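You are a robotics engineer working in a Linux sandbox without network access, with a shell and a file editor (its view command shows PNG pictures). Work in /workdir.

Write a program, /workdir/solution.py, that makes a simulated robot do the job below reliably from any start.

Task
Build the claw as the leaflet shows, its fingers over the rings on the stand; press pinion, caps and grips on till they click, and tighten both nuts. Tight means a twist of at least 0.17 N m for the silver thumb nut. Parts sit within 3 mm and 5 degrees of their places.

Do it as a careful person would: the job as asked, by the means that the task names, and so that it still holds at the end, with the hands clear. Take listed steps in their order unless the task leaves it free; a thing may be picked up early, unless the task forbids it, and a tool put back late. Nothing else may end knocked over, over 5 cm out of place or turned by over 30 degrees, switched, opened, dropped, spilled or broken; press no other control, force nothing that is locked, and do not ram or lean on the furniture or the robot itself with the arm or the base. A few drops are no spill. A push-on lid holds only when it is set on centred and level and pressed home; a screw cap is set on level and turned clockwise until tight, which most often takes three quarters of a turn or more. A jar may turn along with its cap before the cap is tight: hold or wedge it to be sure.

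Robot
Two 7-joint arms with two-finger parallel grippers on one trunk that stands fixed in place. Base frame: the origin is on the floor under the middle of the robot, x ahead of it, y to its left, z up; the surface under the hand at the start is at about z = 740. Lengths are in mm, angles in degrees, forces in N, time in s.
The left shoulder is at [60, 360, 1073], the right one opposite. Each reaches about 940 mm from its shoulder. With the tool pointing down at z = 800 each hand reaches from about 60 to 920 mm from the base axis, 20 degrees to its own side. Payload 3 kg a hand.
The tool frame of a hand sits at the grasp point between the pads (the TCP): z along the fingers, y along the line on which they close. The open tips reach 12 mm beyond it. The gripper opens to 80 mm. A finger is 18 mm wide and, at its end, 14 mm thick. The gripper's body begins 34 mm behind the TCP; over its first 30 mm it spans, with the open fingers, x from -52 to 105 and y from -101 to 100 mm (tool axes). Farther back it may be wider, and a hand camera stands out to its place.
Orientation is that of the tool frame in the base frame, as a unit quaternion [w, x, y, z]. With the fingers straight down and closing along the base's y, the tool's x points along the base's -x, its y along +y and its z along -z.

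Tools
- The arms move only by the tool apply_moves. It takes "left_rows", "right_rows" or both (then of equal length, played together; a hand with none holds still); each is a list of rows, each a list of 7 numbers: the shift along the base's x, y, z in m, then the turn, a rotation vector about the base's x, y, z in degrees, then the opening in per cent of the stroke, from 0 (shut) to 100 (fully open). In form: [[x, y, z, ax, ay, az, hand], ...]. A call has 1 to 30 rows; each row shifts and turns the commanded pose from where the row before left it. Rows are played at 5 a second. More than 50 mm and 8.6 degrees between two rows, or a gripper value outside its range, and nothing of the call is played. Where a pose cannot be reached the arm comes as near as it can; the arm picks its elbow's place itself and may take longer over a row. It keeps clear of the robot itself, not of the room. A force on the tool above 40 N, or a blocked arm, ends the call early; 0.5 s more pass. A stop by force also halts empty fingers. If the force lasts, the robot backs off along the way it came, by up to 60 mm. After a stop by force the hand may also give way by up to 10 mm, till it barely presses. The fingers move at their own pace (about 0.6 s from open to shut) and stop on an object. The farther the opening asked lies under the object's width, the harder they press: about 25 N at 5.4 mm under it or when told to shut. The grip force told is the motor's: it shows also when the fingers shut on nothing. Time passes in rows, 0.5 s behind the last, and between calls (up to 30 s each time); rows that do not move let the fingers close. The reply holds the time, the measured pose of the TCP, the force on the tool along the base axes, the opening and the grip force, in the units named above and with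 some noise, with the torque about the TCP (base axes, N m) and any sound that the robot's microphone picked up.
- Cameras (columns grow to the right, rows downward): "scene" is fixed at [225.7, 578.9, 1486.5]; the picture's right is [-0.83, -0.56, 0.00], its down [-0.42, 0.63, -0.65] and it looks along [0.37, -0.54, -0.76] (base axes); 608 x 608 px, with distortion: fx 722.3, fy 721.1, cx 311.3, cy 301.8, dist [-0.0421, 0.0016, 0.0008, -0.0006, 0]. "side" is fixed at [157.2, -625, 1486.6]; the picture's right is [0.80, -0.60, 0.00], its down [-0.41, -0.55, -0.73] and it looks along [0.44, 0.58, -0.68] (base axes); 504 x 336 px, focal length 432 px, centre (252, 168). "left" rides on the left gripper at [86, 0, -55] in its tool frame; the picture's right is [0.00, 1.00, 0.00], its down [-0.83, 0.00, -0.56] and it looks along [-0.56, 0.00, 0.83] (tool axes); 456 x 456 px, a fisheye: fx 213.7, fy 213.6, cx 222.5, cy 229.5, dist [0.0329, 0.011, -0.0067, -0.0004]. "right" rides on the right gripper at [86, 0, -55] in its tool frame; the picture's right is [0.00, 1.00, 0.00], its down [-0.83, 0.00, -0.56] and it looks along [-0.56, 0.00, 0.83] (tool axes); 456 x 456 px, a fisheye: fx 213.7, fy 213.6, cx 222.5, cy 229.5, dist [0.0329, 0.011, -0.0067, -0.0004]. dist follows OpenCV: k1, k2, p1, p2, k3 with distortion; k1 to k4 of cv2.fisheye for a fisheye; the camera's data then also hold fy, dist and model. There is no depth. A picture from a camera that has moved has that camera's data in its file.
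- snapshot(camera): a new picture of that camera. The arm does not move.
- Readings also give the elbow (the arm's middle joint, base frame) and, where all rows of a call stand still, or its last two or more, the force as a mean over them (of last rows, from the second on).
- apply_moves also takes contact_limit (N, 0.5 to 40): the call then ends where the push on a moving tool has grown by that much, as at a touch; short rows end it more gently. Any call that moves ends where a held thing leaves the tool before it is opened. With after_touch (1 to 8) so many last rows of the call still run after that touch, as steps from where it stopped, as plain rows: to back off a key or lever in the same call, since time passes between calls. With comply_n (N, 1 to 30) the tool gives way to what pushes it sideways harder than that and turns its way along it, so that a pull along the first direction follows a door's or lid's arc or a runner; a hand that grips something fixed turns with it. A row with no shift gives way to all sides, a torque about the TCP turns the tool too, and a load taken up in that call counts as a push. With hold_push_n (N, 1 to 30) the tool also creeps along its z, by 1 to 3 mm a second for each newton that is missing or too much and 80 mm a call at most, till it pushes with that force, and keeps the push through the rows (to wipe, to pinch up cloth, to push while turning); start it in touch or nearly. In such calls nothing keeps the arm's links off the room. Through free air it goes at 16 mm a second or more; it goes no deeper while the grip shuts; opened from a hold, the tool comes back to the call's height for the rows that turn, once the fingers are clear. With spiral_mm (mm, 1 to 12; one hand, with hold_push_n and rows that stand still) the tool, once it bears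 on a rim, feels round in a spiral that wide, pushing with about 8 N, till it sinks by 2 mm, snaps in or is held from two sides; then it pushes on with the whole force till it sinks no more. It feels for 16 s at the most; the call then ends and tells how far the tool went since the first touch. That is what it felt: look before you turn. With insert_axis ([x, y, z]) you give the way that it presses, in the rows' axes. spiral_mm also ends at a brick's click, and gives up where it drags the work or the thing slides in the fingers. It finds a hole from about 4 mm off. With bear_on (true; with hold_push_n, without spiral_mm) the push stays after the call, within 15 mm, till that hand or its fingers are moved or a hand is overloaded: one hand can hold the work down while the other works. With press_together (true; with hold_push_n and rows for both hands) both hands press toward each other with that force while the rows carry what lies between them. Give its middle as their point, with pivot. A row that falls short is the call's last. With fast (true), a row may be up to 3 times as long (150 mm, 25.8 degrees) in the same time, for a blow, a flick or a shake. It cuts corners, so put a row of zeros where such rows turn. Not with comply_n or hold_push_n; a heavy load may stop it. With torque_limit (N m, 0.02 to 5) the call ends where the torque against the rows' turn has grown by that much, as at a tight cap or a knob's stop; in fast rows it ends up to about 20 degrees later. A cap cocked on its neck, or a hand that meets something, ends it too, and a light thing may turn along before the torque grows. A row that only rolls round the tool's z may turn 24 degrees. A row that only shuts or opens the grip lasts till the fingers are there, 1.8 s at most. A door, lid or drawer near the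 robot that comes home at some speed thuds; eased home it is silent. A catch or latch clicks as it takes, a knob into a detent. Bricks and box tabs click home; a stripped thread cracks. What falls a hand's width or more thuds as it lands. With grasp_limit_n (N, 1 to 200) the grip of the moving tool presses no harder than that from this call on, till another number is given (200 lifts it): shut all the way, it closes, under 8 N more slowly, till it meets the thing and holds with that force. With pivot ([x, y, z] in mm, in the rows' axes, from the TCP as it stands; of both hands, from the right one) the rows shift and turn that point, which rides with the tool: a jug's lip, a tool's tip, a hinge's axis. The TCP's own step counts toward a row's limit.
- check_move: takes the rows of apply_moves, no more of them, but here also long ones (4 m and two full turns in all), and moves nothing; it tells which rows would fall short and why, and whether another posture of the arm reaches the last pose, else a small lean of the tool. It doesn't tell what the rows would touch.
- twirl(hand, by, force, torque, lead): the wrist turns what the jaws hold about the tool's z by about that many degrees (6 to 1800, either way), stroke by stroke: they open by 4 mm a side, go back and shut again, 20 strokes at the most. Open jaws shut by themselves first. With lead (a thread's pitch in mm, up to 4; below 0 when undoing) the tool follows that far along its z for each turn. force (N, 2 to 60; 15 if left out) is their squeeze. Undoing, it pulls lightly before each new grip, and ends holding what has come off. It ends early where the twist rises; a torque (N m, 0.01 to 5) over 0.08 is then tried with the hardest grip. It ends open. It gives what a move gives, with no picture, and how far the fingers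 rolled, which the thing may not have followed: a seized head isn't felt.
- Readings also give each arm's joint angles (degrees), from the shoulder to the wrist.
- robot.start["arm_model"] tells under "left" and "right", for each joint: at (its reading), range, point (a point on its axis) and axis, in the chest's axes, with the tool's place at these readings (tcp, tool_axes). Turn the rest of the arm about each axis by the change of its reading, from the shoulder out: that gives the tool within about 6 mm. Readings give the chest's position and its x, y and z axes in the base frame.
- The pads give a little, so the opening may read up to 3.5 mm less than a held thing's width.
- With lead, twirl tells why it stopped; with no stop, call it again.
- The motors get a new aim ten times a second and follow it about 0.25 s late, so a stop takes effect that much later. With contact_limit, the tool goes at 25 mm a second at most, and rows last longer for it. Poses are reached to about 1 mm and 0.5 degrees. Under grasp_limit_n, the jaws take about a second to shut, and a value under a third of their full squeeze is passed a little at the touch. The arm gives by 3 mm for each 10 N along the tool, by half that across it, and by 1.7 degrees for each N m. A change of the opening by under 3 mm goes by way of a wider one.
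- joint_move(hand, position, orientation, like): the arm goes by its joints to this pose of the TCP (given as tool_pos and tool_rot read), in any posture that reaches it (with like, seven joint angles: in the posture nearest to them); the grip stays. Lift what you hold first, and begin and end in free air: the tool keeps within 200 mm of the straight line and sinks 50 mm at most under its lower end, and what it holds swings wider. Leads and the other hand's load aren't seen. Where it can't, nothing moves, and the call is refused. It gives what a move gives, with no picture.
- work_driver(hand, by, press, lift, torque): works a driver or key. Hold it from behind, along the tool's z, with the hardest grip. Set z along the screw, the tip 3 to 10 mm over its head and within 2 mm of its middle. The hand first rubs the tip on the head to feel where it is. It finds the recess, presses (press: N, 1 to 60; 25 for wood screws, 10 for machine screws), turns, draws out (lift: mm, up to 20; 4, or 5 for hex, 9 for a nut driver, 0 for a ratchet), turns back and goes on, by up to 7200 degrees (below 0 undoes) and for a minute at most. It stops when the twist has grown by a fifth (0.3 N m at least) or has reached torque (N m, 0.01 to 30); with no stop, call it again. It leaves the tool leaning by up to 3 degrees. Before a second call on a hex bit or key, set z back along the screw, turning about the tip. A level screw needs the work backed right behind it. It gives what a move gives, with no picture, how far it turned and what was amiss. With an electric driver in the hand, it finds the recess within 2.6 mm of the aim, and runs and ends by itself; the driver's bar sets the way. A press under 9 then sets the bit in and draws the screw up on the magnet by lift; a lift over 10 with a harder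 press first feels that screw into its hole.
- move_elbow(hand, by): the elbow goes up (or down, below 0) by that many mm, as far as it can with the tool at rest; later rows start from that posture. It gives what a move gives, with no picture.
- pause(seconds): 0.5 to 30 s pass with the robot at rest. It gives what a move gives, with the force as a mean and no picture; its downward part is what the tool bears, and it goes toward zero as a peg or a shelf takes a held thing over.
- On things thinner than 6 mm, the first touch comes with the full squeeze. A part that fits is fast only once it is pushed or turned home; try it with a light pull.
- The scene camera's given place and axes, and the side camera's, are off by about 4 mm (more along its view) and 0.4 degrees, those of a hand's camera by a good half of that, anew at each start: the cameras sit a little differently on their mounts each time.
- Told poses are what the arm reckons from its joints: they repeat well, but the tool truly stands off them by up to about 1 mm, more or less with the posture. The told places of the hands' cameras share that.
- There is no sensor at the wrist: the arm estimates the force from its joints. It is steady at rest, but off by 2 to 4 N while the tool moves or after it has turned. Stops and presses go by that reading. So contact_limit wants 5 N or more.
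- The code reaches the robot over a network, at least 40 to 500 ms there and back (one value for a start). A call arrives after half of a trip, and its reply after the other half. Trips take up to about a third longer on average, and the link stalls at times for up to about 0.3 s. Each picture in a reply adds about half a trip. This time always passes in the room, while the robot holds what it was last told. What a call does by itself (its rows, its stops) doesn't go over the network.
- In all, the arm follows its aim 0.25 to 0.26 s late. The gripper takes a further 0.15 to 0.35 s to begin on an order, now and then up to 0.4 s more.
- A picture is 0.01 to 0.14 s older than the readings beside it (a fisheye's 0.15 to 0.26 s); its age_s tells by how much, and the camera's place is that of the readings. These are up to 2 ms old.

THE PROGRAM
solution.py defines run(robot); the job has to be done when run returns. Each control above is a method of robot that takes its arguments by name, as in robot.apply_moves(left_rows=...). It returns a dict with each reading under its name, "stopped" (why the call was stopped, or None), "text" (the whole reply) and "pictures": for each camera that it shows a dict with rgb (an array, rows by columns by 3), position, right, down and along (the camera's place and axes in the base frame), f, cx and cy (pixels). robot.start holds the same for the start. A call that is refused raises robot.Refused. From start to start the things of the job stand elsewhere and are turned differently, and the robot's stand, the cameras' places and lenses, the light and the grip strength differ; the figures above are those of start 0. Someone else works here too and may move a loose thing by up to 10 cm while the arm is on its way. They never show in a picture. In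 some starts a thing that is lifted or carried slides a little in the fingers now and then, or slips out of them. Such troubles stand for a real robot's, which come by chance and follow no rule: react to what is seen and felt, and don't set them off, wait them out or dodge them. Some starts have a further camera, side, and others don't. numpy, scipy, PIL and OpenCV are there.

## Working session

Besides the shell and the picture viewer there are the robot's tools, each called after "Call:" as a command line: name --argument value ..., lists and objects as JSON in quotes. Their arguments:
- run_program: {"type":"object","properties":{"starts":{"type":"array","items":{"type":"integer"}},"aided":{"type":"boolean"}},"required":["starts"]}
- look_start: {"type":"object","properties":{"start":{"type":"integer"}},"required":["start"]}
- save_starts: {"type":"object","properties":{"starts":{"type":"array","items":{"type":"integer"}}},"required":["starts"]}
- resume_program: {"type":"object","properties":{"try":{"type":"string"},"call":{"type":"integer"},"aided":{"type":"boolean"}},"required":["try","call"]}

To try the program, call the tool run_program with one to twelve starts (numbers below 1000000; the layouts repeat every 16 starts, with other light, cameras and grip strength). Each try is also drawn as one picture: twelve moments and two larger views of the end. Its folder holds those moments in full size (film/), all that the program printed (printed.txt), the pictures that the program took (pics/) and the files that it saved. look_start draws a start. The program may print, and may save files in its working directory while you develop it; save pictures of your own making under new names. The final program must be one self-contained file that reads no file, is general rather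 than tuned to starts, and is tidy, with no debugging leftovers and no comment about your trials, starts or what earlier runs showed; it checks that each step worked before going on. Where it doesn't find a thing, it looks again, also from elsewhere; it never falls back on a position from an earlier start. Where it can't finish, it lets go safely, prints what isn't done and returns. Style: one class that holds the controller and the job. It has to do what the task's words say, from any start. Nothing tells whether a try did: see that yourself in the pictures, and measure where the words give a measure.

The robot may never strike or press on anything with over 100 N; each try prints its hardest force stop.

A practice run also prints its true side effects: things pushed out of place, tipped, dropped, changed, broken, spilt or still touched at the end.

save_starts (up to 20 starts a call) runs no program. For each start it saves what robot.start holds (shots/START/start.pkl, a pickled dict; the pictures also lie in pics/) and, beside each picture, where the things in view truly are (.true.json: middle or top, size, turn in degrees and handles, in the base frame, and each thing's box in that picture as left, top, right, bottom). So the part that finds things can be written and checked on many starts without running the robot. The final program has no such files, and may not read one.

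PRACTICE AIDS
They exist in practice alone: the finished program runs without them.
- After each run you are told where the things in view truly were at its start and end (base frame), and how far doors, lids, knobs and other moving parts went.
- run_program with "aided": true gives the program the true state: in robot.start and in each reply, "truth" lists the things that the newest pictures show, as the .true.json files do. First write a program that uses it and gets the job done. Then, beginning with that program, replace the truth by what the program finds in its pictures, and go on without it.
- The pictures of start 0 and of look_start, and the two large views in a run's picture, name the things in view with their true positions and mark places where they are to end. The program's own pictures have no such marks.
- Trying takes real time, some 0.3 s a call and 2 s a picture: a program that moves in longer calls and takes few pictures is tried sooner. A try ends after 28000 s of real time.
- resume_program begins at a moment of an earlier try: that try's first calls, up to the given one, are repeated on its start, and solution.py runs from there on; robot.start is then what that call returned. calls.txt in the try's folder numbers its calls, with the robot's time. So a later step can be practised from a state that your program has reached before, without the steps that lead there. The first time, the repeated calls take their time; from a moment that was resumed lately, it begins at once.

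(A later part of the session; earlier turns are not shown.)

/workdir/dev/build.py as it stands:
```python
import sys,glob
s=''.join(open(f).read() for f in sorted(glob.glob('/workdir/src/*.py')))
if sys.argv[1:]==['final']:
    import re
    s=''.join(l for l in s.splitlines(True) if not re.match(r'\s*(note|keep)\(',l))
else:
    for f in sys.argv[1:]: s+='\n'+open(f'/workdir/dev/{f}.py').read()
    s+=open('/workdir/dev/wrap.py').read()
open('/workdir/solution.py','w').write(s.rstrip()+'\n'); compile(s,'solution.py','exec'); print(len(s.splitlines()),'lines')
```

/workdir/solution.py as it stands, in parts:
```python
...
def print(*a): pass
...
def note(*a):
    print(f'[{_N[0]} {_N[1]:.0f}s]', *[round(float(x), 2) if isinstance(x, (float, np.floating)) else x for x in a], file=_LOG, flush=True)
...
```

```bash
cd /workdir && sed -n 1,400p src/f_job.py
```

```text
# ---------------------------------------------------------------- the job

TRANSIT = DECK + 75
DRAW = 40
TRIES = 16
# The wrist's turn in one stroke, and how far a nut sinks for each degree.
STROKE, LEAD = 240, 0.8 / 360
# The twist in N m asked of a nut, well over the 0.17 due as it reads roughly, and less each time that the jaws slip.
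TWISTS = np.linspace(0.38, 0.22, 10)
# The share of a thing's outline that has to show for it to count as seen.
SEEN = 0.28
# The scores from which something on the table is surely a part, and from which it is worth a closer look.
SURE, FAINT = 0.33, 0.15
# Where the left hand stops to look at the table, with the right one 480 mm beside it.
SWEEPS = [[(505, 360), (645, 360), (780, 360), (780, 120), (645, 120), (505, 120)],
          [(x, y) for y, row in ((120, 1), (300, -1), (480, 1)) for x in (430, 575, 720)[::row]]]


class Setback(Exception):
    """A step did not go as planned."""


class ClawBuilder:
    """Drives the two arms and builds the claw with them."""

    def __init__(self, robot):
        self.robot = robot
        self.readings = dict(robot.start)
        self.mount = dict.fromkeys(HANDS, MOUNT)
        self.offset = dict.fromkeys(HANDS, np.zeros(3))
        self.opening = {hand: self.width(hand) for hand in HANDS}
        self.push = dict.fromkeys(HANDS, 0.0)
        self.wood = {}
        self.stand = self.leaflet = self.carry = None
        self.trays, self.loose, self.built, self.misses, self.doubts = [], [], [], [], []
        self.clicked = self.drawn = self.stirred = self.done = False

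    # ------------------------------------------------------------ readings and moves

    def call(self, control, **arguments):
        try:
            reply = getattr(self.robot, control)(**arguments)
        except self.robot.Refused as refusal:
            raise Setback(f'{control} was refused: {refusal}') from refusal
        self.readings.update(reply)
        self.clicked |= 'snap' in str(reply.get('heard'))
        return reply

    def tool(self, hand):
        matrix = pose(*self.readings[hand + '_tool_pos'] + self.offset[hand])
        matrix[:3, :3] = Rotation.from_quat(np.roll(self.readings[hand + '_tool_rot'], -1)).as_matrix()
        return matrix

    def width(self, hand):
        return self.readings[hand + '_gripper_width']

    def row(self, hand, shift=(0, 0, 0), turn=(0, 0, 0)):
        return np.r_[np.divide(shift, 1000), turn, np.clip(self.opening[hand] / 0.8, 0, 100)].tolist()

    def rows(self, hand, here, goal, step=45.0):
        """Rows that lead the tool from one pose to another, and one that lets it come to rest."""
        start, end, rows = coordinates(hand, here), coordinates(hand, goal), []
        count = int(max(np.linalg.norm((end - start)[:3]) / step, np.linalg.norm((end - start)[3:]) / 8)) + 1
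        for values in np.linspace(start, end, count + 1)[1:]:
            there = from_coordinates(values)
            turn = untwist(there @ inverse(here))[3:]
            parts = int(np.linalg.norm(turn) / 8.55) + 1
            rows += [self.row(hand, (there - here)[:3, 3] / parts, turn / parts)] * parts
            here = there
        return rows + [self.row(hand)]

    def play(self, rows, **options):
        """Plays each hand's rows together; returns whether a limit that was asked for ended them."""
        count = max(map(len, rows.values()))
        rows = {hand + '_rows': own + [self.row(hand)] * (count - len(own)) for hand, own in rows.items()}
        for first in range(0, count, 30):
            batch = {name: own[first:first + 30] for name, own in rows.items()}
            reply = self.call('apply_moves', **batch, **options)
            if reply['stopped'] or 'out of reach' in reply['text']:
                break
        if reply['stopped'] and 'asked' not in reply['stopped']:
            raise Setback(reply['stopped'])
        return bool(reply['stopped'])

    def move(self, hand, *goals, step=45.0, rest=2, **options):
        """Leads the tool through the goals, taking back the push that the last move has left."""
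        starts, self.push[hand] = (raised(self.tool(hand), -self.push[hand]),) + goals, 0.0
        rows = [row for here, goal in zip(starts, goals) for row in self.rows(hand, here, goal, step)]
        return self.play({hand: rows + [self.row(hand)] * rest}, **options)

    def sink(self, hand, goal, step=2.5):
        """Lowers the tool to the goal, or till it bears on something; returns how far it stays above the goal."""
        while True:
            before = self.tool(hand)[2, 3]
            stopped = self.move(hand, goal, step=step, rest=1, contact_limit=14)
            above = self.tool(hand)[2, 3] - goal[2, 3]
            if not stopped or above < 1 or before - self.tool(hand)[2, 3] < 1:
                self.push[hand] = above if above > 0.7 and not stopped else 0.0
                return above
            goal = raised(self.tool(hand), -above)

    def steer(self, hand, goal, height, share=0.6):
        """A pose at this height over the goal. It mends just a share of the tool's miss, as short moves overshoot."""
        return pose(*(raised(goal, height) - self.tool(hand))[:3, 3] * (share, share, 1)) @ self.tool(hand)

    def roll(self, hand, by, shift=(0, 0, 0), step=23.0, **options):
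        """Turns the upright tool about its own axis, clockwise below 0."""
        count = int(abs(by) / step) + 1
        rows = [self.row(hand, np.divide(shift, count), (0, 0, by / count))] * count
        return self.play({hand: rows + [self.row(hand)] * 2}, **options)

    def jaws(self, hand, opening, squeeze=200):
        self.opening[hand] = opening
        self.play({hand: [self.row(hand)] * 2}, grasp_limit_n=squeeze)

    def let_go(self, hand, opening=0.0):
        """Eases the push, opens the jaws and lifts them clear."""
        self.carry = None
        if self.push[hand] > 1.3:
            self.move(hand, raised(self.tool(hand), -0.5), rest=0)
        self.jaws(hand, max(opening, self.width(hand) + 3.3))
        self.move(hand, raised(self.tool(hand), 12), raised(self.tool(hand), 45), step=12)

    def travel(self, hand, goal):
        """Goes over all things on the table to the goal, once the other hand has made room."""
        self.park(*HANDS.keys() - {hand})
        self.raise_elbow(hand)
        self.move(hand, *self.way(hand, goal))
        if np.abs(untwist(inverse(goal) @ self.tool(hand))).max() > 4:
            raise Setback(f'the {hand} hand fell short of its goal')

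    def way(self, hand, goal):
        """Poses that lead up, across and down to the goal, clear of the leaflet."""
        up, over = (raised(tool, max(TRANSIT - tool[2, 3], 0)) for tool in (self.tool(hand), goal))
        between = map(from_coordinates, np.linspace(coordinates(hand, up), coordinates(hand, over), 16))
        if not self.leaflet or min(clearance(hand, raised(tool, -20), [self.leaflet]) for tool in between) > 5:
            return [up, over, goal]
        back = [pose(min(self.leaflet[1][0, 3] - 110 - tool[0, 3], 0)) @ tool for tool in (up, over)]
        return [up, *back, over, goal]

    def park(self, hand):
        goal = pointing(480, 400 * HANDS[hand], 1000)
        if distance(goal, self.tool(hand)) > 60:
            self.raise_elbow(hand)
            self.move(hand, *self.way(hand, goal)[:-1], rest=0)

    def raise_elbow(self, hand):
        """Lifts an elbow that has begun to sink to the side, where the forearm would sweep the room."""
        if abs(self.readings[hand + '_joint angles'][2]) > 25:
            with suppress(Setback):
                self.call('move_elbow', hand=hand, by=300)

    def unwind(self, hand):
        """Gives an arm whose shoulder or wrist has wound itself up its first posture back."""
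        joints, goal = np.abs(self.readings[hand + '_joint angles']), pointing(600, 130 * HANDS[hand], 1000)
        if joints[2] > 80 or joints[4] > 125:
            with suppress(Setback):
                self.travel(hand, goal)
            note('unwind', self.readings[hand + '_joint angles'])
            with suppress(Setback):
                self.call('joint_move', hand=hand, position=goal[:3, 3].tolist(), orientation=[0, 0, 1, 0],
                          like=list(self.robot.start[hand + '_joint angles']))
            note('unwound', self.readings[hand + '_joint angles'])

    # ------------------------------------------------------------ looking over the table

    def look(self, hand):
        lens = self.call('snapshot', camera=hand)['pictures'][hand]
        rgb, tool = lens['rgb'].astype(np.float32), self.tool(hand)
        return SimpleNamespace(rgb=rgb, grain=grain(rgb, 0.02), lens=lens, hand=hand, tool=tool,
                               camera=tool @ self.mount[hand], width=self.width(hand), wood=self.wood.get(hand))

    def sweep(self, stops):
        """Pictures of the whole table from both hands."""
        views = []
        for hand in HANDS:
            self.park(hand)
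            if not self.carry:
                self.opening[hand] = 80
        for x, y in stops:
            goals = {'left': pointing(x, y, TABLE + 195), 'right': pointing(x, y - 480, TABLE + 195)}
            self.play({hand: self.rows(hand, self.tool(hand), goals[hand]) + [self.row(hand)] * 2 for hand in HANDS})
            views += [self.look(hand) for hand in HANDS]
        return views

    def overlooks(self, hand):
        """Close pictures of the stand from three sides, each taken when it is asked for."""
        for yaw in (0, -80, -160):
            self.opening[hand] = 80
            self.travel(hand, in_reach(hand, self.stand @ pointing(70 + 0.42 * yaw, 0, 76, yaw * HANDS[hand])))
            yield self.look(hand)

    def calibrate(self, hand, views):
        """Finds the camera's mount from the jaws and from the stand seen from three sides; corrects the views."""
        close, mount = list(self.overlooks(hand)), self.mount[hand]
        for _ in range(2):
            mount, stand = tune_mount(close, fit_mount(views + close, mount), self.stand)
        if hand == 'left':
            self.stand = raised(stand, DECK - stand[2, 3])
        shift = (self.stand - stand)[:3, 3]
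        self.mount[hand], self.offset[hand] = mount, self.offset[hand] + shift
        note('mount', hand, untwist(inverse(MOUNT) @ mount), 'offset', shift)
        for view in views:
            view.tool = pose(*shift) @ view.tool
            view.camera = view.tool @ mount

    def survey(self):
        """Calibrates both cameras and finds everything on the table."""
        views = []
        for stops in SWEEPS:
            views += self.sweep(stops)
            whiten(views)
            own = {hand: [view for view in views if view.hand == hand] for hand in HANDS}
            for hand in HANDS:
                self.mount[hand], self.wood[hand] = fit_mount(own[hand], MOUNT), own[hand][0].wood
            for view in views:
                view.camera = view.tool @ self.mount[view.hand]
            self.stand, share = find_stand(views, find_trays(views))
            if share > SEEN:
                break
        else:
            raise Setback('the stand is not to be seen')
        for hand in HANDS:
            self.calibrate(hand, own[hand])
        self.trays = find_trays(views)
        self.leaflet = SHAPES['easel'], find_leaflet(views, self.stand) @ pose(roll=90)
        keep('setup', (self.mount, self.offset, self.wood, self.stand, [place for _, place in self.trays], self.leaflet[1]))
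        self.adopt(find_parts(views, self.relief(), self.missing(), TABLE, upright=True), FAINT)

    def work(self, but=None):
        """The stand and the parts on it."""
        return [(SHAPES['stand'], self.stand)] + solids([part for part in self.built if part is not but], self.stand)

    def relief(self, parts=()):
        relief = relief_of(self.trays + self.work() + solids(parts))
        paint(relief, apply(self.leaflet[1] @ pose(roll=-90), level(box(0, 400, -215, 215), 0)), TABLE + 250)
        return relief

    def missing(self):
        return Counter(kind for kind, _ in LEAFLET[len(self.built):]) - Counter(part.kind for part in self.loose)

    def spot(self, views, *floors):
        """All that may be a missing part on ground of these heights; one that has left its place is missing too."""
        note('gone', [part.kind for part in self.loose if showing(views, part, self.work()) <= FAINT])
        self.loose = [part for part in self.loose if showing(views, part, self.work()) > FAINT]
        note('stock', dict(self.missing()), floors)
        keep('stock', (len(views), self.stand, self.built, self.loose, floors))
        return [part for floor in floors for part in find_parts(views, self.relief(), self.missing(), floor)]

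    def adopt(self, found, due):
        """Adds the likeliest finds to the known loose parts; what was looked at in vain before counts for less."""
        def worth(part):
            same = [other for other in self.doubts
                    if other.kind == part.kind and np.linalg.norm(middle_of(other) - middle_of(part)) < 8]
            return part.score * 0.75 ** sum(1 + (lean(part.place @ inverse(other.place)) < 20) for other in same)

        for part in sorted(found, key=lambda part: -worth(part) * len(SHAPES[part.kind].points) ** 0.25):
            inside = apply(part.place, np.vstack([inside_of(part.kind), core_of(part.kind)]))
            apart = gap(inside, solids(self.loose) + self.work()[1:]) > -1
            if apart and worth(part) > due and part.kind in self.missing():
                self.loose.append(part)
                note('  found', part.kind, middle_of(part).round(), part.share, part.score, 'lean', lean(part.place)) if self.built or part.score < 0.3 or lean(part.place) > 1 else 0

    def look_round(self, hand, point):
        """Pictures of the surroundings of a point."""
        self.opening[hand], views = 80, []
        for x, y in ((100, 10), (20, -50), (-10, 45)):
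            self.travel(hand, in_reach(hand, pointing(np.clip(point[0] + x, 350, 780), point[1] + y, TABLE + 180)))
            views.append(self.look(hand))
        return views

    def searches(self, kind, hand, point):
        """Finds from ever more places: round where a hand has lost a part, the table, the stand, and the table anew."""
        def tumbled(near):
            loose, built = ([part for part in parts if COLOURS[part.kind] == COLOURS[kind]]
                            for parts in (self.loose, self.built))
            return find_tumbled(views, self.relief(self.loose), kind, near, solids(loose) + solids(built, self.stand))

        if hand:
            views = self.look_round(hand, point)
            keep('point', point)
            close = [part for part in self.spot(views, TABLE) if np.hypot(*(middle_of(part) - point)[:2]) < 180]
            yield close + tumbled(point)
        yield self.spot(self.sweep(SWEEPS[0]), TABLE)
        views = list(self.overlooks(self.nearer_hand()))
        yield self.spot(views, TABLE + 12, DECK - 1, DECK + 7, DECK + 14) + tumbled(apply(self.stand, (45, 0, 0)))
        yield self.spot(self.sweep(SWEEPS[1]), TABLE)

    def seek(self, kind, hand=None, point=None):
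        """Searches till one more part of this kind is surely found; failing that, it makes do with the likeliest."""
        lacking, found = self.missing(), []
        for wider, more in enumerate(self.searches(kind, hand, point)):
            found += [part for part in more if part.kind == kind]
            self.adopt(more, SURE)
            if self.missing()[kind] < lacking[kind] and (wider or not self.missing() - lacking):
                return
        self.adopt(found, FAINT)

    def find(self, kind):
        """The loose parts of this kind that are still trusted; where there is none, it looks again."""
        def known():
            return [part for part in self.loose if part.kind == kind]

        for part in known():
            if part.score < FAINT:
                self.forget(part)
        if not known():
            self.seek(kind)
        if not known():
            self.doubts = []
            raise Setback(f'no {kind} is to be seen')
        return known()

    def forget(self, part):
        self.loose = [other for other in self.loose if other is not part]
        self.doubts.append(part)

    def nearer_hand(self):
        return 'left' if self.stand[1, 3] > 0 else 'right'

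    # ------------------------------------------------------------ looking closely

    def see_loose(self, part, hand, reach, sure):
        """Finds the exact place of a loose part; one that has gone is forgotten and looked for round about.

        Half the outline will do for a small part that is sure to be just there, as the hand's shadow hides edges.
        """
        if hidden(part, self.tool(hand), self.work()):
            return
        view, places = self.look(hand), lyings(self.relief(), part.kind, part.rest) + [part.place]
        seen = fit_part([view], part.kind, part.rest, places, reach, self.work())
        if part.kind in PLAIN and seen.share < 2 * SEEN:
            rival = fit_overturned(view, part)
            seen = rival if rival.share > max(1.25 * seen.share, 1.3 * SEEN) else seen
        if part.kind in ('cap', 'grip') and seen.share > SEEN and shows_hole(view, seen):
            seen.place = seen.rest = seen.place @ pose(z=SHAPES[part.kind].prisms[-1].high, pitch=180)
        note('  loose', untwist(inverse(part.place) @ seen.place), seen.share, seen.score)
        keep('loose', (part.kind, seen.place, seen.share))
        same = distance(part.place, seen.place) < 3.5 and lean(inverse(part.place) @ seen.place) < 9
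        sure |= distance(part.place, seen.place) < 1.6
        if seen.share < (SEEN / 2 if sure and same and PERIODS[part.kind] < 180 else SEEN):
            self.forget(part)
            self.seek(part.kind, hand, middle_of(part))
            raise Setback(f'the {part.kind} is not where it was seen')
        part.place, part.rest = seen.place, seen.rest
        if not same:
            part.score = max(part.score, seen.score * (seen.score > SURE))
            raise Setback(f'the {part.kind} lies otherwise than it seemed')

    def see_held(self, view):
        """Finds where the carried part sits in the jaws, between which it may have slid and tipped."""
        kind, held = self.carry.part.kind, self.carry.held
        seen, share = fit_held(view, kind, held)
        note('  held', untwist(seen @ inverse(held)), share, 'w', view.width)
        keep('held', (kind, view.tool @ held, view.tool @ seen, share))
        if share < 0.7 * SEEN or abs(view.width + 1 - self.carry.width) > 2.5:
            raise Setback(f'the {kind} has shifted in the jaws')
        return seen

    def see_stand(self, view, others=()):
        """Finds the exact place of the stand; if it has been moved far, it is looked for on the whole table."""
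        shape, others = SHAPES['stand'], self.work()[1:] + list(others)
        for shifts, yaws, due in (([0], [0], 1.3 * SEEN), ((-9, 0, 9), range(-6, 7), SEEN)):
            places = [self.stand @ pose(x, y, 0, yaw) for x, y, yaw in product(shifts, shifts, yaws)]
            starts = self.stand, search([view], shape, places, lattice(4.5, 0.5), others)[0][1]
            fits = [refine([view], shape, start, (2, 2, 0.3, 0, 0, 1), others, raised(start, DECK - start[2, 3]))
                    for start in starts]
            place, share = max(fits, key=lambda fit: fit[1])
            note('  stand', untwist(inverse(self.stand) @ place)[[0, 1, 5]], 'z', place[2, 3] - DECK, share)
            if share > due:
                self.stand = place
                keep('stand', place)
                return
        place, share = find_stand(self.sweep(SWEEPS[0]), self.trays)
        if share > SEEN:
            self.stand = place
        raise Setback('the stand is not where it was')

    def see_built(self, view, part, others=()):
        """Finds how a part on the stand lies within its play; returns the share of its outline that shows, or 0."""
        (shift, rise, turn), shape = PLAY[part.kind], SHAPES[part.kind]
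        others = self.work(part)[1:] + list(others)
        for reach, due in ((5, SEEN), (30, 1.5 * SEEN))[:1 if self.carry else 2]:
            places = [self.stand @ place for place in leeway(part, reach)]
            start = search([view], shape, places, lattice(2 * shift, 0.5), others)[0][1]
            prior = min(places, key=lambda place: np.linalg.norm(untwist(inverse(place) @ start)))
            seen, share = refine([view], shape, start, (shift, shift, rise, 0, 0, turn), others, prior)
            note('  built', part.kind, untwist(inverse(self.stand @ part.seat) @ seen)[[0, 1, 2, 5]], share)
            keep('built', (part.kind, seen, share))
            if share > due:
                part.place = inverse(self.stand) @ seen
                return share
        return 0

    def see_seated(self, view, part):
        """Whether a part is on its seat. A bare pin looks like a cap, and a fallen bar may lie just beside its pins."""
        share = self.see_built(view, part)
        if part.kind == 'cap':
            return share > 0 and colour_match([view], 'cap', self.stand @ part.place) > 0.3
        if part.kind in BARS + FINGERS and self.stirred:
```

```bash
cd /workdir && sed -n 401,800p src/f_job.py
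```

```text
            return share > 1.8 * SEEN and distance(part.place, part.seat) < 6
        return share > 0

    # ------------------------------------------------------------ carrying

    def plan(self, part, seat=None):
        """The best way to carry a part to its seat or, without one, just to take it."""
        period = PERIODS[part.kind] or 15
        goals = {} if seat is None else {turn: self.stand @ seat @ pose(yaw=turn) for turn in range(0, 360, period)}
        there = [self.leaflet] + self.work()
        near = [other for other in self.loose if other is not part and distance(other.place, part.place) < 260]
        around = there + self.trays + solids(near)
        return plan_carry(part, goals, around, there, apply(self.stand, (60, 0, 0)), self.misses)

    def pick(self, plan):
        """Looks at the part from two heights, takes it and lifts it. Each try that fails halves the trust in it."""
        part = plan.part
        sure, part.score = part.score > SURE, part.score / 2
        if plan.cost == np.inf or part.moves > 8:
            raise Setback(f'the jaws find no good hold on the {part.kind}')
        hand = plan.hand
        note('pick', part.kind, hand, 'cost', plan.cost, 'at', part.place[:3, 3].round(), 'grasp', plan.grasp[:3, 3].round(1), 'tool', coordinates(hand, part.place @ plan.grasp)[3:].round(), 'open', plan.opening - plan.width, getattr(plan, 'release', 0) - plan.width)
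        self.unwind(hand)
        self.opening[hand] = plan.opening
        self.misses.append(part.place @ plan.grasp)
        self.travel(hand, raised(part.place @ plan.grasp, LOOKS[0]))
        self.misses.pop()
        self.see_loose(part, hand, 6, sure)
        self.move(hand, raised(part.place @ plan.grasp, LOOKS[1]), step=20)
        self.see_loose(part, hand, 2, sure=True)
        goal = part.place @ plan.grasp
        self.misses.append(goal)
        if self.sink(hand, goal, 5) > 2:
            self.move(hand, raised(self.tool(hand), 45), step=12)
            self.adopt(self.spot(self.look_round(hand, middle_of(part)), TABLE), SURE)
            raise Setback(f'the jaws met something beside the {part.kind}')
        if plan.aside:
            self.jaws(hand, 0, squeeze=6)
        self.jaws(hand, 0)
        x, _, z = (inverse(self.tool(hand)) @ goal)[:3, 3]
        note('  shut', untwist(inverse(self.tool(hand)) @ goal), 'w', self.width(hand))
        if abs(self.width(hand) + 1 - plan.width) > 2.5:
            raise Setback(f'the jaws did not shut on the {part.kind}')
        self.misses.pop()
        self.loose = [other for other in self.loose if other is not part]
        self.carry, plan.held = plan, pose(x, plan.aside, z) @ inverse(plan.grasp)
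        self.move(hand, raised(self.tool(hand), 25), step=10, rest=0)

    def free_spot(self, kind):
        """A spot of bare table within both hands' reach that has room for this part and the hand."""
        relief, side = self.relief(self.loose), HANDS[self.carry.hand]
        for tool in self.misses:
            relief[cells_of(tool[:3, 3])] = DECK
        radius = np.linalg.norm((SHAPES[kind].points - SHAPES[kind].centre)[:, :2], axis=1).max()
        spots = level(np.mgrid[390:601:5, -150:301:5].reshape(2, -1).T * (1, side), TABLE)
        bare, low = (ndimage.distance_transform_edt(relief < TABLE + rise)[cells_of(spots)] for rise in (1, 30))
        away = np.linalg.norm(spots - (470, 20 * side, TABLE), axis=1)
        return spots[np.argmax(np.minimum(bare - radius, 35) + np.minimum(low - radius, 120) / 2 - away / 20)]

    def put_down(self):
        """Lays the carried part on a free spot, from where it can be taken anew."""
        hand, part, held, width = self.carry.hand, self.carry.part, self.carry.held, self.carry.width
        seat = next(seat for kind, seat in LEAFLET[len(self.built):] if kind == part.kind)
        goal, place = plan_rest(hand, part.kind, held, width, self.free_spot(part.kind), heading(self.stand @ seat))
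        self.misses.append(goal)
        self.travel(hand, raised(goal, 40))
        above = self.sink(hand, goal, 5)
        note('put down', (goal @ held)[:3, 3].round(), 'lean', lean(goal @ held), 'above', above)
        if above > 7:
            raise Setback(f'the {part.kind} met something on its way down')
        self.misses.pop()
        self.let_go(hand, width + 10)
        part.place, part.rest, part.moves, part.score = place, place, part.moves + 1, 1.0
        self.loose.append(part)

    def draw_near(self):
        """Draws the stand a little closer by its rear stud, between the trays; parts in its way are moved first."""
        foot = level(SHAPES['stand'].prisms[1].points, -44)
        goal = max((self.stand @ pose(*polar(-DRAW, angle)) for angle in (0, -10, 10, -20, 20)),
                   key=lambda place: min(gap(apply(place, foot), self.trays), 4))
        for part in list(self.loose):
            if gap(apply(part.place, SHAPES[part.kind].points), [(SHAPES['stand'], goal)]) < 9:
                self.pick(self.plan(part))
                self.put_down()
        hand = self.nearer_hand()
        grasp = pointing(STUDS[0], 0, 28.5 if self.built else 15, -90 * HANDS[hand])
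        opening = self.opening[hand] = 32 if self.built else 16
        self.travel(hand, raised(self.stand @ grasp, 35))
        self.see_stand(self.look(hand))
        if self.sink(hand, self.stand @ grasp, 5) > 2:
            raise Setback('the jaws met something beside the stud')
        self.jaws(hand, 0)
        self.drawn = True
        self.move(hand, goal @ grasp, step=4)
        note('drawn', (goal - self.stand)[:3, 3], self.width(hand))
        self.stand = goal
        self.let_go(hand, opening)
        self.see_stand(self.look(hand))

    # ------------------------------------------------------------ fitting

    def side(self, seat):
        """The parts on the same half of the claw as this seat, by their kind's last word."""
        return {part.kind.split()[-1]: part for part in self.built if side_of(part.seat) == side_of(seat)}

    def aim(self, kind, seat):
        """The seat as the play of the parts under and beside it has left it."""
        side = self.side(seat)
        moved = {name: part.place @ inverse(part.seat) for name, part in side.items()}
        if kind == 'arm' and self.built[-1].kind == 'arm':
            return seat @ pose(yaw=-swing(self.built[-1]) / 2)
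        if kind == 'pinion':
            return pose(*apply(moved['servo'], seat[:3, 3]), heading(seat) - 1.8 * swing(side['arm']))
        if kind in ('cap', 'grip'):
            return moved['finger'] @ seat
        if kind in FINGERS:
            due = np.array([apply(side[name].seat, (50, 0, 0)) for name in BARS])
            pins = np.array([apply(side[name].place, (50, 0, 0)) for name in BARS])
            turn = np.degrees(np.cross(unit(due[1] - due[0]), unit(pins[1] - pins[0]))[2])
            return pose(*pins.mean(0), turn) @ pose(*-due.mean(0)) @ seat
        return seat

    def sight(self, seat):
        """Looks at the carried part and its seat; returns the place that it is due in and its place in the tool."""
        carry = self.carry
        view, kind = self.look(carry.hand), carry.part.kind
        held = self.see_held(view)
        others = [(SHAPES[kind], view.tool @ held)]
        self.see_stand(view, others)
        for part in self.built:
            if part.kind in SUPPORTS.get(kind, ()) and (kind == 'arm' or side_of(part.seat) == side_of(seat)):
                self.see_built(view, part, others)
        place = self.stand @ self.aim(kind, seat) @ pose(yaw=carry.turn)
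        if clearance(carry.hand, place @ inverse(held), [self.leaflet] + self.work(), carry.width, 1) < -2:
            raise Setback(f'the {kind} has slid too far in the jaws')
        return place, held

    def insert(self, seat):
        """Lowers the carried part onto its seat; where it bears on something instead, it is tried a little aside."""
        hand, kind = self.carry.hand, self.carry.part.kind
        entry, self.clicked = ENTRIES[kind] - RELEASES[kind], False
        self.travel(hand, raised(self.stand @ seat @ pose(yaw=self.carry.turn) @ inverse(self.carry.held), entry + 20))
        for forth, across, yaw in FEELS:
            place, held = self.sight(seat)
            ahead, aside = unit((place @ inverse(held))[:3, :2].T * (1, 1, 0))
            home = pose(*forth * ahead + across * aside) @ place @ pose(yaw=yaw * TURNS.get(kind, 0)) @ inverse(held)
            self.move(hand, raised(home, entry + 7), step=5)
            self.move(hand, self.steer(hand, home, entry + 1.5), step=3, rest=1)
            note('  over2', untwist(inverse(place) @ self.tool(hand) @ held))
            above = self.sink(hand, self.steer(hand, home, max(entry - 4, 0)), 2)
            note('  entry', untwist(inverse(place) @ self.tool(hand) @ held), 'above', above)
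            if above < 1.5:
                for depth in (2, 3.5, 5, 7) if kind in PRESSED else (2 if kind == 'nut' else 0.3,):
                    if not self.clicked:
                        above = self.sink(hand, self.steer(hand, home, -depth, 0)) - depth
                        note('  down ', untwist(inverse(place) @ self.tool(hand) @ held), self.clicked)
                if self.clicked or above < 2.5:
                    return
            self.move(hand, self.steer(hand, home, entry + 2, 0), raised(home, entry + 20), step=6)
        raise Setback(f'the {kind} does not go onto its place')

    def add(self, kind, seat):
        """Takes a part of this kind and puts it on its seat. One that lies badly is laid down elsewhere first."""
        part = min(self.find(kind), key=lambda part: (part.score < SURE, distance(self.stand @ seat, part.place)))
        release = raised(seat, RELEASES[kind])
        plan = self.plan(part, release)
        while plan.cost > (1e3 if part.moves else 20) or middle_of(part)[2] > DECK:
            note('relocate', plan.cost)
            plan = self.plan(part)
            x, y, z = apply(inverse(self.stand), middle_of(part))
            behind = x > 100 and abs(y) < 160 and z < -30
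            if plan.cost > 35 and behind and not self.drawn and (part.score > SURE or lean(part.place) < 4):
                self.draw_near()
                plan = self.plan(part)
            self.pick(plan)
            self.put_down()
            plan = self.plan(part, release)
        if kind in FINGERS or self.stirred:
            self.line_up()
            plan = self.plan(part, release)
        self.pick(plan)
        self.insert(release)
        self.count_in(seat, self.clicked)
        if kind == 'nut':
            turn = np.clip(wrist_roll(plan.hand, self.tool(plan.hand)) + 150, 0, 90)
            part.rise -= LEAD * turn
            self.roll(plan.hand, -turn, step=8)
        self.let_go(plan.hand, plan.release)

    def count_in(self, seat, clicked=False):
        """Counts the carried part among those on the stand; unless it has clicked, that has yet to be checked."""
        part, hand, self.carry = self.carry.part, self.carry.hand, None
        part.seat, part.hand, part.rise = seat, hand, RELEASES['nut'] * (part.kind == 'nut')
        part.place = self.aim(part.kind, raised(seat, part.rise))
        part.checked, part.fast = clicked, clicked or part.kind not in PRESSED + ('nut',)
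        self.built.append(part)

    def check(self, part):
        """Makes sure that the part last put on is there, from up to four sides; if not, it is sought."""
        seat = self.stand @ part.seat
        close = [self.look(part.hand)] if distance(self.tool(part.hand), seat) < 120 else []
        for view in chain(close, self.overlooks(part.hand)):
            self.see_stand(view)
            part.checked = self.see_seated(view, part)
            if part.checked:
                return
        self.built.pop()
        self.stirred = True
        self.seek(part.kind, part.hand, seat[:3, 3])
        raise Setback(f'the {part.kind} is not in its place')

    def press(self, part):
        """Pushes on a part with the shut jaws till it clicks."""
        part.place = raised(part.place, (part.seat - part.place)[2, 3])
        top = raised(self.stand @ part.place, SHAPES[part.kind].prisms[-1].high)
        hand, tool = plan_reach(top, range(0, 360, 30), [self.leaflet] + self.work(), 0)
        self.opening[hand], self.clicked = 0, False
        self.travel(hand, raised(tool, 20))
        for depth in (2, 5, 8):
            if not self.clicked:
                self.sink(hand, raised(tool, -depth))
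        part.fast = part.checked = self.clicked
        part.hand = hand
        self.let_go(hand)
        if not part.fast:
            raise Setback(f'the {part.kind} does not click')

    def tighten(self, nut):
        """Runs a nut down with a light grip, then twists it with a hard one till it has felt tight three times."""
        hand, axis = nut.hand, self.stand @ nut.seat @ pointing(0, 0, 17.5)
        axis = pointing(*axis[:3, 3], mid_yaw(hand, axis) + STROKE / 2)
        self.opening[hand] = 30
        self.travel(hand, raised(axis, 25))
        nut.checked = False
        if self.sink(hand, self.steer(hand, axis, nut.rise), 5) > 2.5:
            raise Setback('the jaws met something beside the nut')
        while nut.rise > 0.25:
            self.jaws(hand, 0, squeeze=12)
            if abs(self.width(hand) - 24) > 3:
                raise Setback('the jaws did not shut on the nut')
            turn = min((nut.rise - 0.2) / LEAD, STROKE)
            self.roll(hand, -turn, (0, 0, -1.5 * LEAD * turn))
            nut.rise -= LEAD * turn
            note('  stroke', nut.rise, (inverse(self.stand) @ self.tool(hand))[:3, 3], self.width(hand))
            self.jaws(hand, 30)
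            shift = (self.steer(hand, axis, nut.rise, 0.4) - self.tool(hand))[:3, 3]
            self.roll(hand, STROKE / 2 - wrist_roll(hand, self.tool(hand)), shift)
        self.jaws(hand, 0)
        felt = []
        while felt.count(True) < 3 and felt.count(False) < len(TWISTS):
            felt.append(self.roll(hand, -20, step=4.5, torque_limit=TWISTS[felt.count(False)]))
            note('  twist', felt[-1], wrist_roll(hand, self.tool(hand)), self.readings[hand + '_gripper_force'])
        self.jaws(hand, 30)
        self.move(hand, raised(self.tool(hand), 45), step=12)
        self.check(nut)
        nut.rise = max((nut.place - nut.seat)[2, 3], 0)
        nut.fast = felt.count(True) == 3 and nut.rise < 1.2
        if not nut.fast:
            raise Setback('the nut is not tight')

    def straighten(self, part, due):
        """Swings a part of the claw to this angle, by shutting the jaws on it or its pin where that is due."""
        line, height = (0, 25) if part.kind == 'grip' else (35 * side_of(part.seat), 18)
        pivot = part.seat if part.kind in BARS else part.seat @ pose(yaw=line) @ pose(-50)
        pin = raised(pivot @ pose(yaw=due) @ pose(50), height - pivot[2, 3])
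        hand, tool = plan_reach(self.stand @ pin, (0, 180), [self.leaflet] + self.work(part), 18)
        end, beyond = inverse(self.stand) @ tool, swing(part) - np.clip(swing(part), due - 3.5, due + 3.5)
        start = pivot @ pose(yaw=beyond) @ inverse(pivot) @ end
        self.opening[hand] = 28
        self.travel(hand, raised(self.stand @ start, 30))
        self.see_stand(self.look(hand))
        self.move(hand, raised(self.stand @ start, 14), step=6)
        if self.sink(hand, self.steer(hand, self.stand @ start, 0), 4) > 2:
            raise Setback(f'the jaws met something beside the {part.kind}')
        self.jaws(hand, 0, squeeze=6)
        if beyond:
            self.move(hand, self.stand @ end, step=2)
        note('straighten', part.kind, swing(part), due, hand, untwist(inverse(self.stand @ end) @ self.tool(hand)), self.width(hand))
        self.let_go(hand, self.width(hand) + 8)

    def line_up(self):
        """Swings both halves of the claw back to their places; returns how far the worst part stays off."""
        sides, self.stirred = [self.side(pose(y=y)) for y in (1, -1)], False
        parts = [side.get('cap') or side.get('finger') or side['arm'] for side in sides if 'arm' in side]
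        parts += [side['link'] for side in sides if 'link' in side and 'finger' not in side]
        parts += [side['grip'] for side in sides if 'grip' in side]
        for mends_left in range(5, -1, -1):
            unseen = parts
            for view in self.overlooks(self.nearer_hand()):
                self.see_stand(view)
                unseen = [part for part in unseen if not self.see_built(view, part)]
                if not unseen:
                    break
            else:
                raise Setback(f'the {unseen[0].kind} on the stand is not to be seen')
            dues = [(part, swing(self.side(part.seat)['arm']) if part.kind == 'link' else 0) for part in parts]
            note('line up', [(part.kind, round(float(astray(part, due)), 1)) for part, due in dues])
            off = [(part, due) for part, due in dues if astray(part, due) > (1.05 if part.kind == 'link' else 1.5)]
            if not off or not mends_left:
                return max((astray(part, due) for part, due in dues), default=0)
            self.straighten(*off[0])

    # ------------------------------------------------------------ the course of the job

    def recover(self):
        """Frees the hands after a setback, and looks for a part that one of them has lost."""
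        if self.carry:
            hand, kind, self.stirred = self.carry.hand, self.carry.part.kind, True
            due, seat = LEAFLET[len(self.built)]
            self.jaws(hand, 0)
            if self.width(hand) > min(self.carry.width - 3, 6):
                self.unwind(hand)
                self.put_down()
            elif kind == due and distance(self.tool(hand) @ self.carry.held, self.stand @ seat) < 80:
                self.count_in(seat)
            else:
                self.let_go(hand)
                self.seek(kind, hand, self.tool(hand)[:3, 3])
        for hand in HANDS:
            if not self.opening[hand]:
                self.let_go(hand, self.width(hand) + 6)
            elif self.tool(hand)[2, 3] < DECK + 45:
                self.move(hand, raised(self.tool(hand), 45), step=12)
        for hand in HANDS:
            self.unwind(hand)

    def advance(self):
        """Does the next thing that the job needs."""
        last = self.built[-1] if self.built else None
        if not self.leaflet:
            self.survey()
        elif not (last or self.drawn) and spare_reach(self.nearer_hand(), self.stand @ pointing(STUDS[1], 0, 30)) < 15:
            self.draw_near()
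        elif last and not last.checked:
            self.check(last)
        elif last and not last.fast:
            (self.tighten if last.kind == 'nut' else self.press)(last)
        elif len(self.built) < len(LEAFLET):
            note('=====', len(self.built), LEAFLET[len(self.built)][0])
            self.add(*LEAFLET[len(self.built)])
        elif self.line_up() < 2.3:
            self.done = True
        else:
            raise Setback('the fingers do not stay over the rings')

    def build(self):
        """Works through the leaflet, trying each step again after a setback, and ends with both hands clear."""
        setbacks, upset = Counter(), None
        while not self.done and setbacks[len(self.built)] < TRIES:
            try:
                if upset:
                    self.recover()
                    upset = None
                self.advance()
            except Setback as setback:
                note('SETBACK', setback)
                print(f'Setback: {setback}.')
                setbacks[len(self.built)] += 1
                upset = setback
        if not self.done:
            undone = [part.kind for part in self.built if not part.fast]
            undone += [kind for kind, _ in LEAFLET[len(self.built):]] + ['fingers over the rings']
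            print(f'Stopped. Not done: {", ".join(undone)}.')
            with suppress(Setback):
                self.recover()
        for hand in HANDS:
            with suppress(Setback):
                self.park(hand)
        if self.done:
            print('The claw is built.')


def run(robot):
    ClawBuilder(robot).build()
```

```bash
cd /workdir && cat dev/wrap.py | head -60; cat dev/dry.py; python dev/build.py final && python dev/lint.py; awk 'length>120' solution.py; cd dev && timeout 550 python dry.py 3 | tail -3
```

```text
# ======== development only
import pickle as _pickle, time as _time
np.set_printoptions(suppress=True, linewidth=220, precision=2)
_LOG = open('log.txt', 'w')
_PKL = open('calls.pkl', 'wb')
_N = [0, 0.0]
def note(*a):
    print(f'[{_N[0]} {_N[1]:.0f}s]', *[round(float(x), 2) if isinstance(x, (float, np.floating)) else x for x in a], file=_LOG, flush=True)
def keep(tag, thing):
    _pickle.dump(dict(n=_N[0], name='keep', tag=tag, thing=thing), _PKL); _PKL.flush()
class _Enough(Exception): pass
class _Spy:
    def __init__(s, r):
        s._r = r; s.start = r.start; s.Refused = r.Refused
        _pickle.dump(dict(n=0, name='start', args={}, reply=dict(r.start)), _PKL)
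    def __getattr__(s, name):
        def f(**kw):
            _N[0] += 1
            if _N[1] > globals().get('LIMIT', 1e9): raise _Enough()
            try: r = getattr(s._r, name)(**kw)
            except s._r.Refused as e: note('REFUSED', name, str(e)[:300]); raise
            _N[1] = r.get('time', _N[1])
            _pickle.dump(dict(n=_N[0], name=name, args=kw, reply=dict(r)), _PKL); _PKL.flush()
            if r.get('stopped') and 'asked' not in r['stopped']: note('STOPPED', r['stopped'][:300])
            return r
        return f
_run = run
def run(robot):
    t = _time.process_time()
    try: _run(_Spy(robot))
    except _Enough: print('time limit')
    finally: note('cpu', _time.process_time() - t)
from lib import *
import random
FF=pickle.load(open('ff.pkl','rb')); PP=pickle.load(open('pp.pkl','rb'))
C=calls(10,2); PIC=[c for c in C if c['name']=='snapshot'][-1]['reply']['pictures']; PIC=list(PIC.values())[0]
LOG=[]
def note(*a): LOG.append(a)
class Fake:
    class Refused(Exception): pass
    def __init__(s): s.start=dict(C[0]['reply']); s.r=dict(s.start); s.t=0
    def apply_moves(s,**k):
        stop=None
        for h in HANDS:
            rows=k.get(h+'_rows',[]); assert len(rows)<=30; json.dumps(rows)
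            for r in rows:
                assert np.linalg.norm(r[:3])<=.05 and (np.linalg.norm(r[3:6])<=8.6 or r[3]==r[4]==0 and abs(r[5])<=24)
                s.r[h+'_tool_pos']=list(np.add(s.r[h+'_tool_pos'],np.multiply(r[:3],1000)))
                s.r[h+'_tool_rot']=list((Rotation.from_rotvec(r[3:6],degrees=True)*Rotation.from_quat(s.r[h+'_tool_rot'],scalar_first=True)).as_quat(scalar_first=True))
                s.r[h+'_gripper_width']=r[6]*.8 if r[6] else s.w
            s.t+=len(rows)*.2
        s.t+=.7
        if 'torque_limit' in k: stop='as much as was asked'
        return dict(s.r,text='',stopped=stop,heard='snap' if 'contact_limit' in k and s.snap() else None)
    def move_elbow(s,**k): return dict(s.r,stopped=None)
    def snapshot(s,camera): return dict(pictures={camera:PIC},stopped=None)
class B(ClawBuilder):
    def survey(b):
        F,Lf=FF[ST]; b.stand=F['stand'][0]; b.trays=[(SHAPES[k],F[k][0]) for k in F if k!='stand']; b.leaflet=SHAPES['easel'],Lf@pose(roll=90); b.loose=list(PP[ST]); [setattr(p,"tumbled",False) for p in b.loose]
    def pick(b,p): b.robot.w=getattr(p,'width',0)-1; super().pick(p)
    def see_loose(b,*a,**k): pass
    def see_held(b,v):
        if random.random()<.1: raise Setback('x')
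        return b.carry.held
    def see_stand(b,*a): pass
    def check(b,p): p.checked=b.see_built(b.look(p.hand),p)
    def see_built(b,v,p,o=()):
        if not hasattr(p,'once'): p.once=1; super().see_built(v,p,o)
        if p.kind in BARS+RIDERS: p.place=p.seat; p.place=random.choice(leeway(p,8)) if random.random()<.15 else p.seat
        if p.kind=='nut': p.place=raised(p.seat,4.5 if p.once==1 else 0); p.once+=1
        return True
ST=int(sys.argv[1]); f=Fake(); b=B(f); f.snap=lambda: (b.carry.part.kind if b.carry else 'cap') in PRESSED and random.random()<.3
b.build(); print(f.t,Counter(a[0] for a in LOG),[a for a in LOG if a[0]=='SETBACK'])
1994 lines
unused def run
unused def __init__
blank def 804
line up [('cap', 0.0), ('cap', 0.0), ('grip', 0.0), ('grip', 0.0)]
The claw is built.
1021.1000000000067 Counter() []
```

```bash
cd /workdir && sed -n 798,808p solution.py; cp -r src dev/src_v8; python dev/build.py x8 && python -c "
import importlib.util,os
os.chdir('/tmp')
spec=importlib.util.spec_from_file_location('s','/workdir/solution.py'); m=importlib.util.module_from_spec(spec); spec.loader.exec_module(m); m.note('hi',1.0); print(open('/tmp/log.txt').read())"
```

```text
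    body = SHAPES[kind].prisms[0]
    points = np.argwhere(body.depth[::6, ::6] > (0 if kind == 'pinion' else 2)) * 6 * SHAPES[kind].cell + body.corner
    return level(points[(points[:, 0] > -2) | (kind != 'servo')], body.high - 2)


@lru_cache
def core_of(kind):
    """Points just under the faces of a part."""
    points, normals = surface(SHAPES[kind], 90)
    return points - 1.5 * normals

2107 lines
[0 0s] hi 1.0
```

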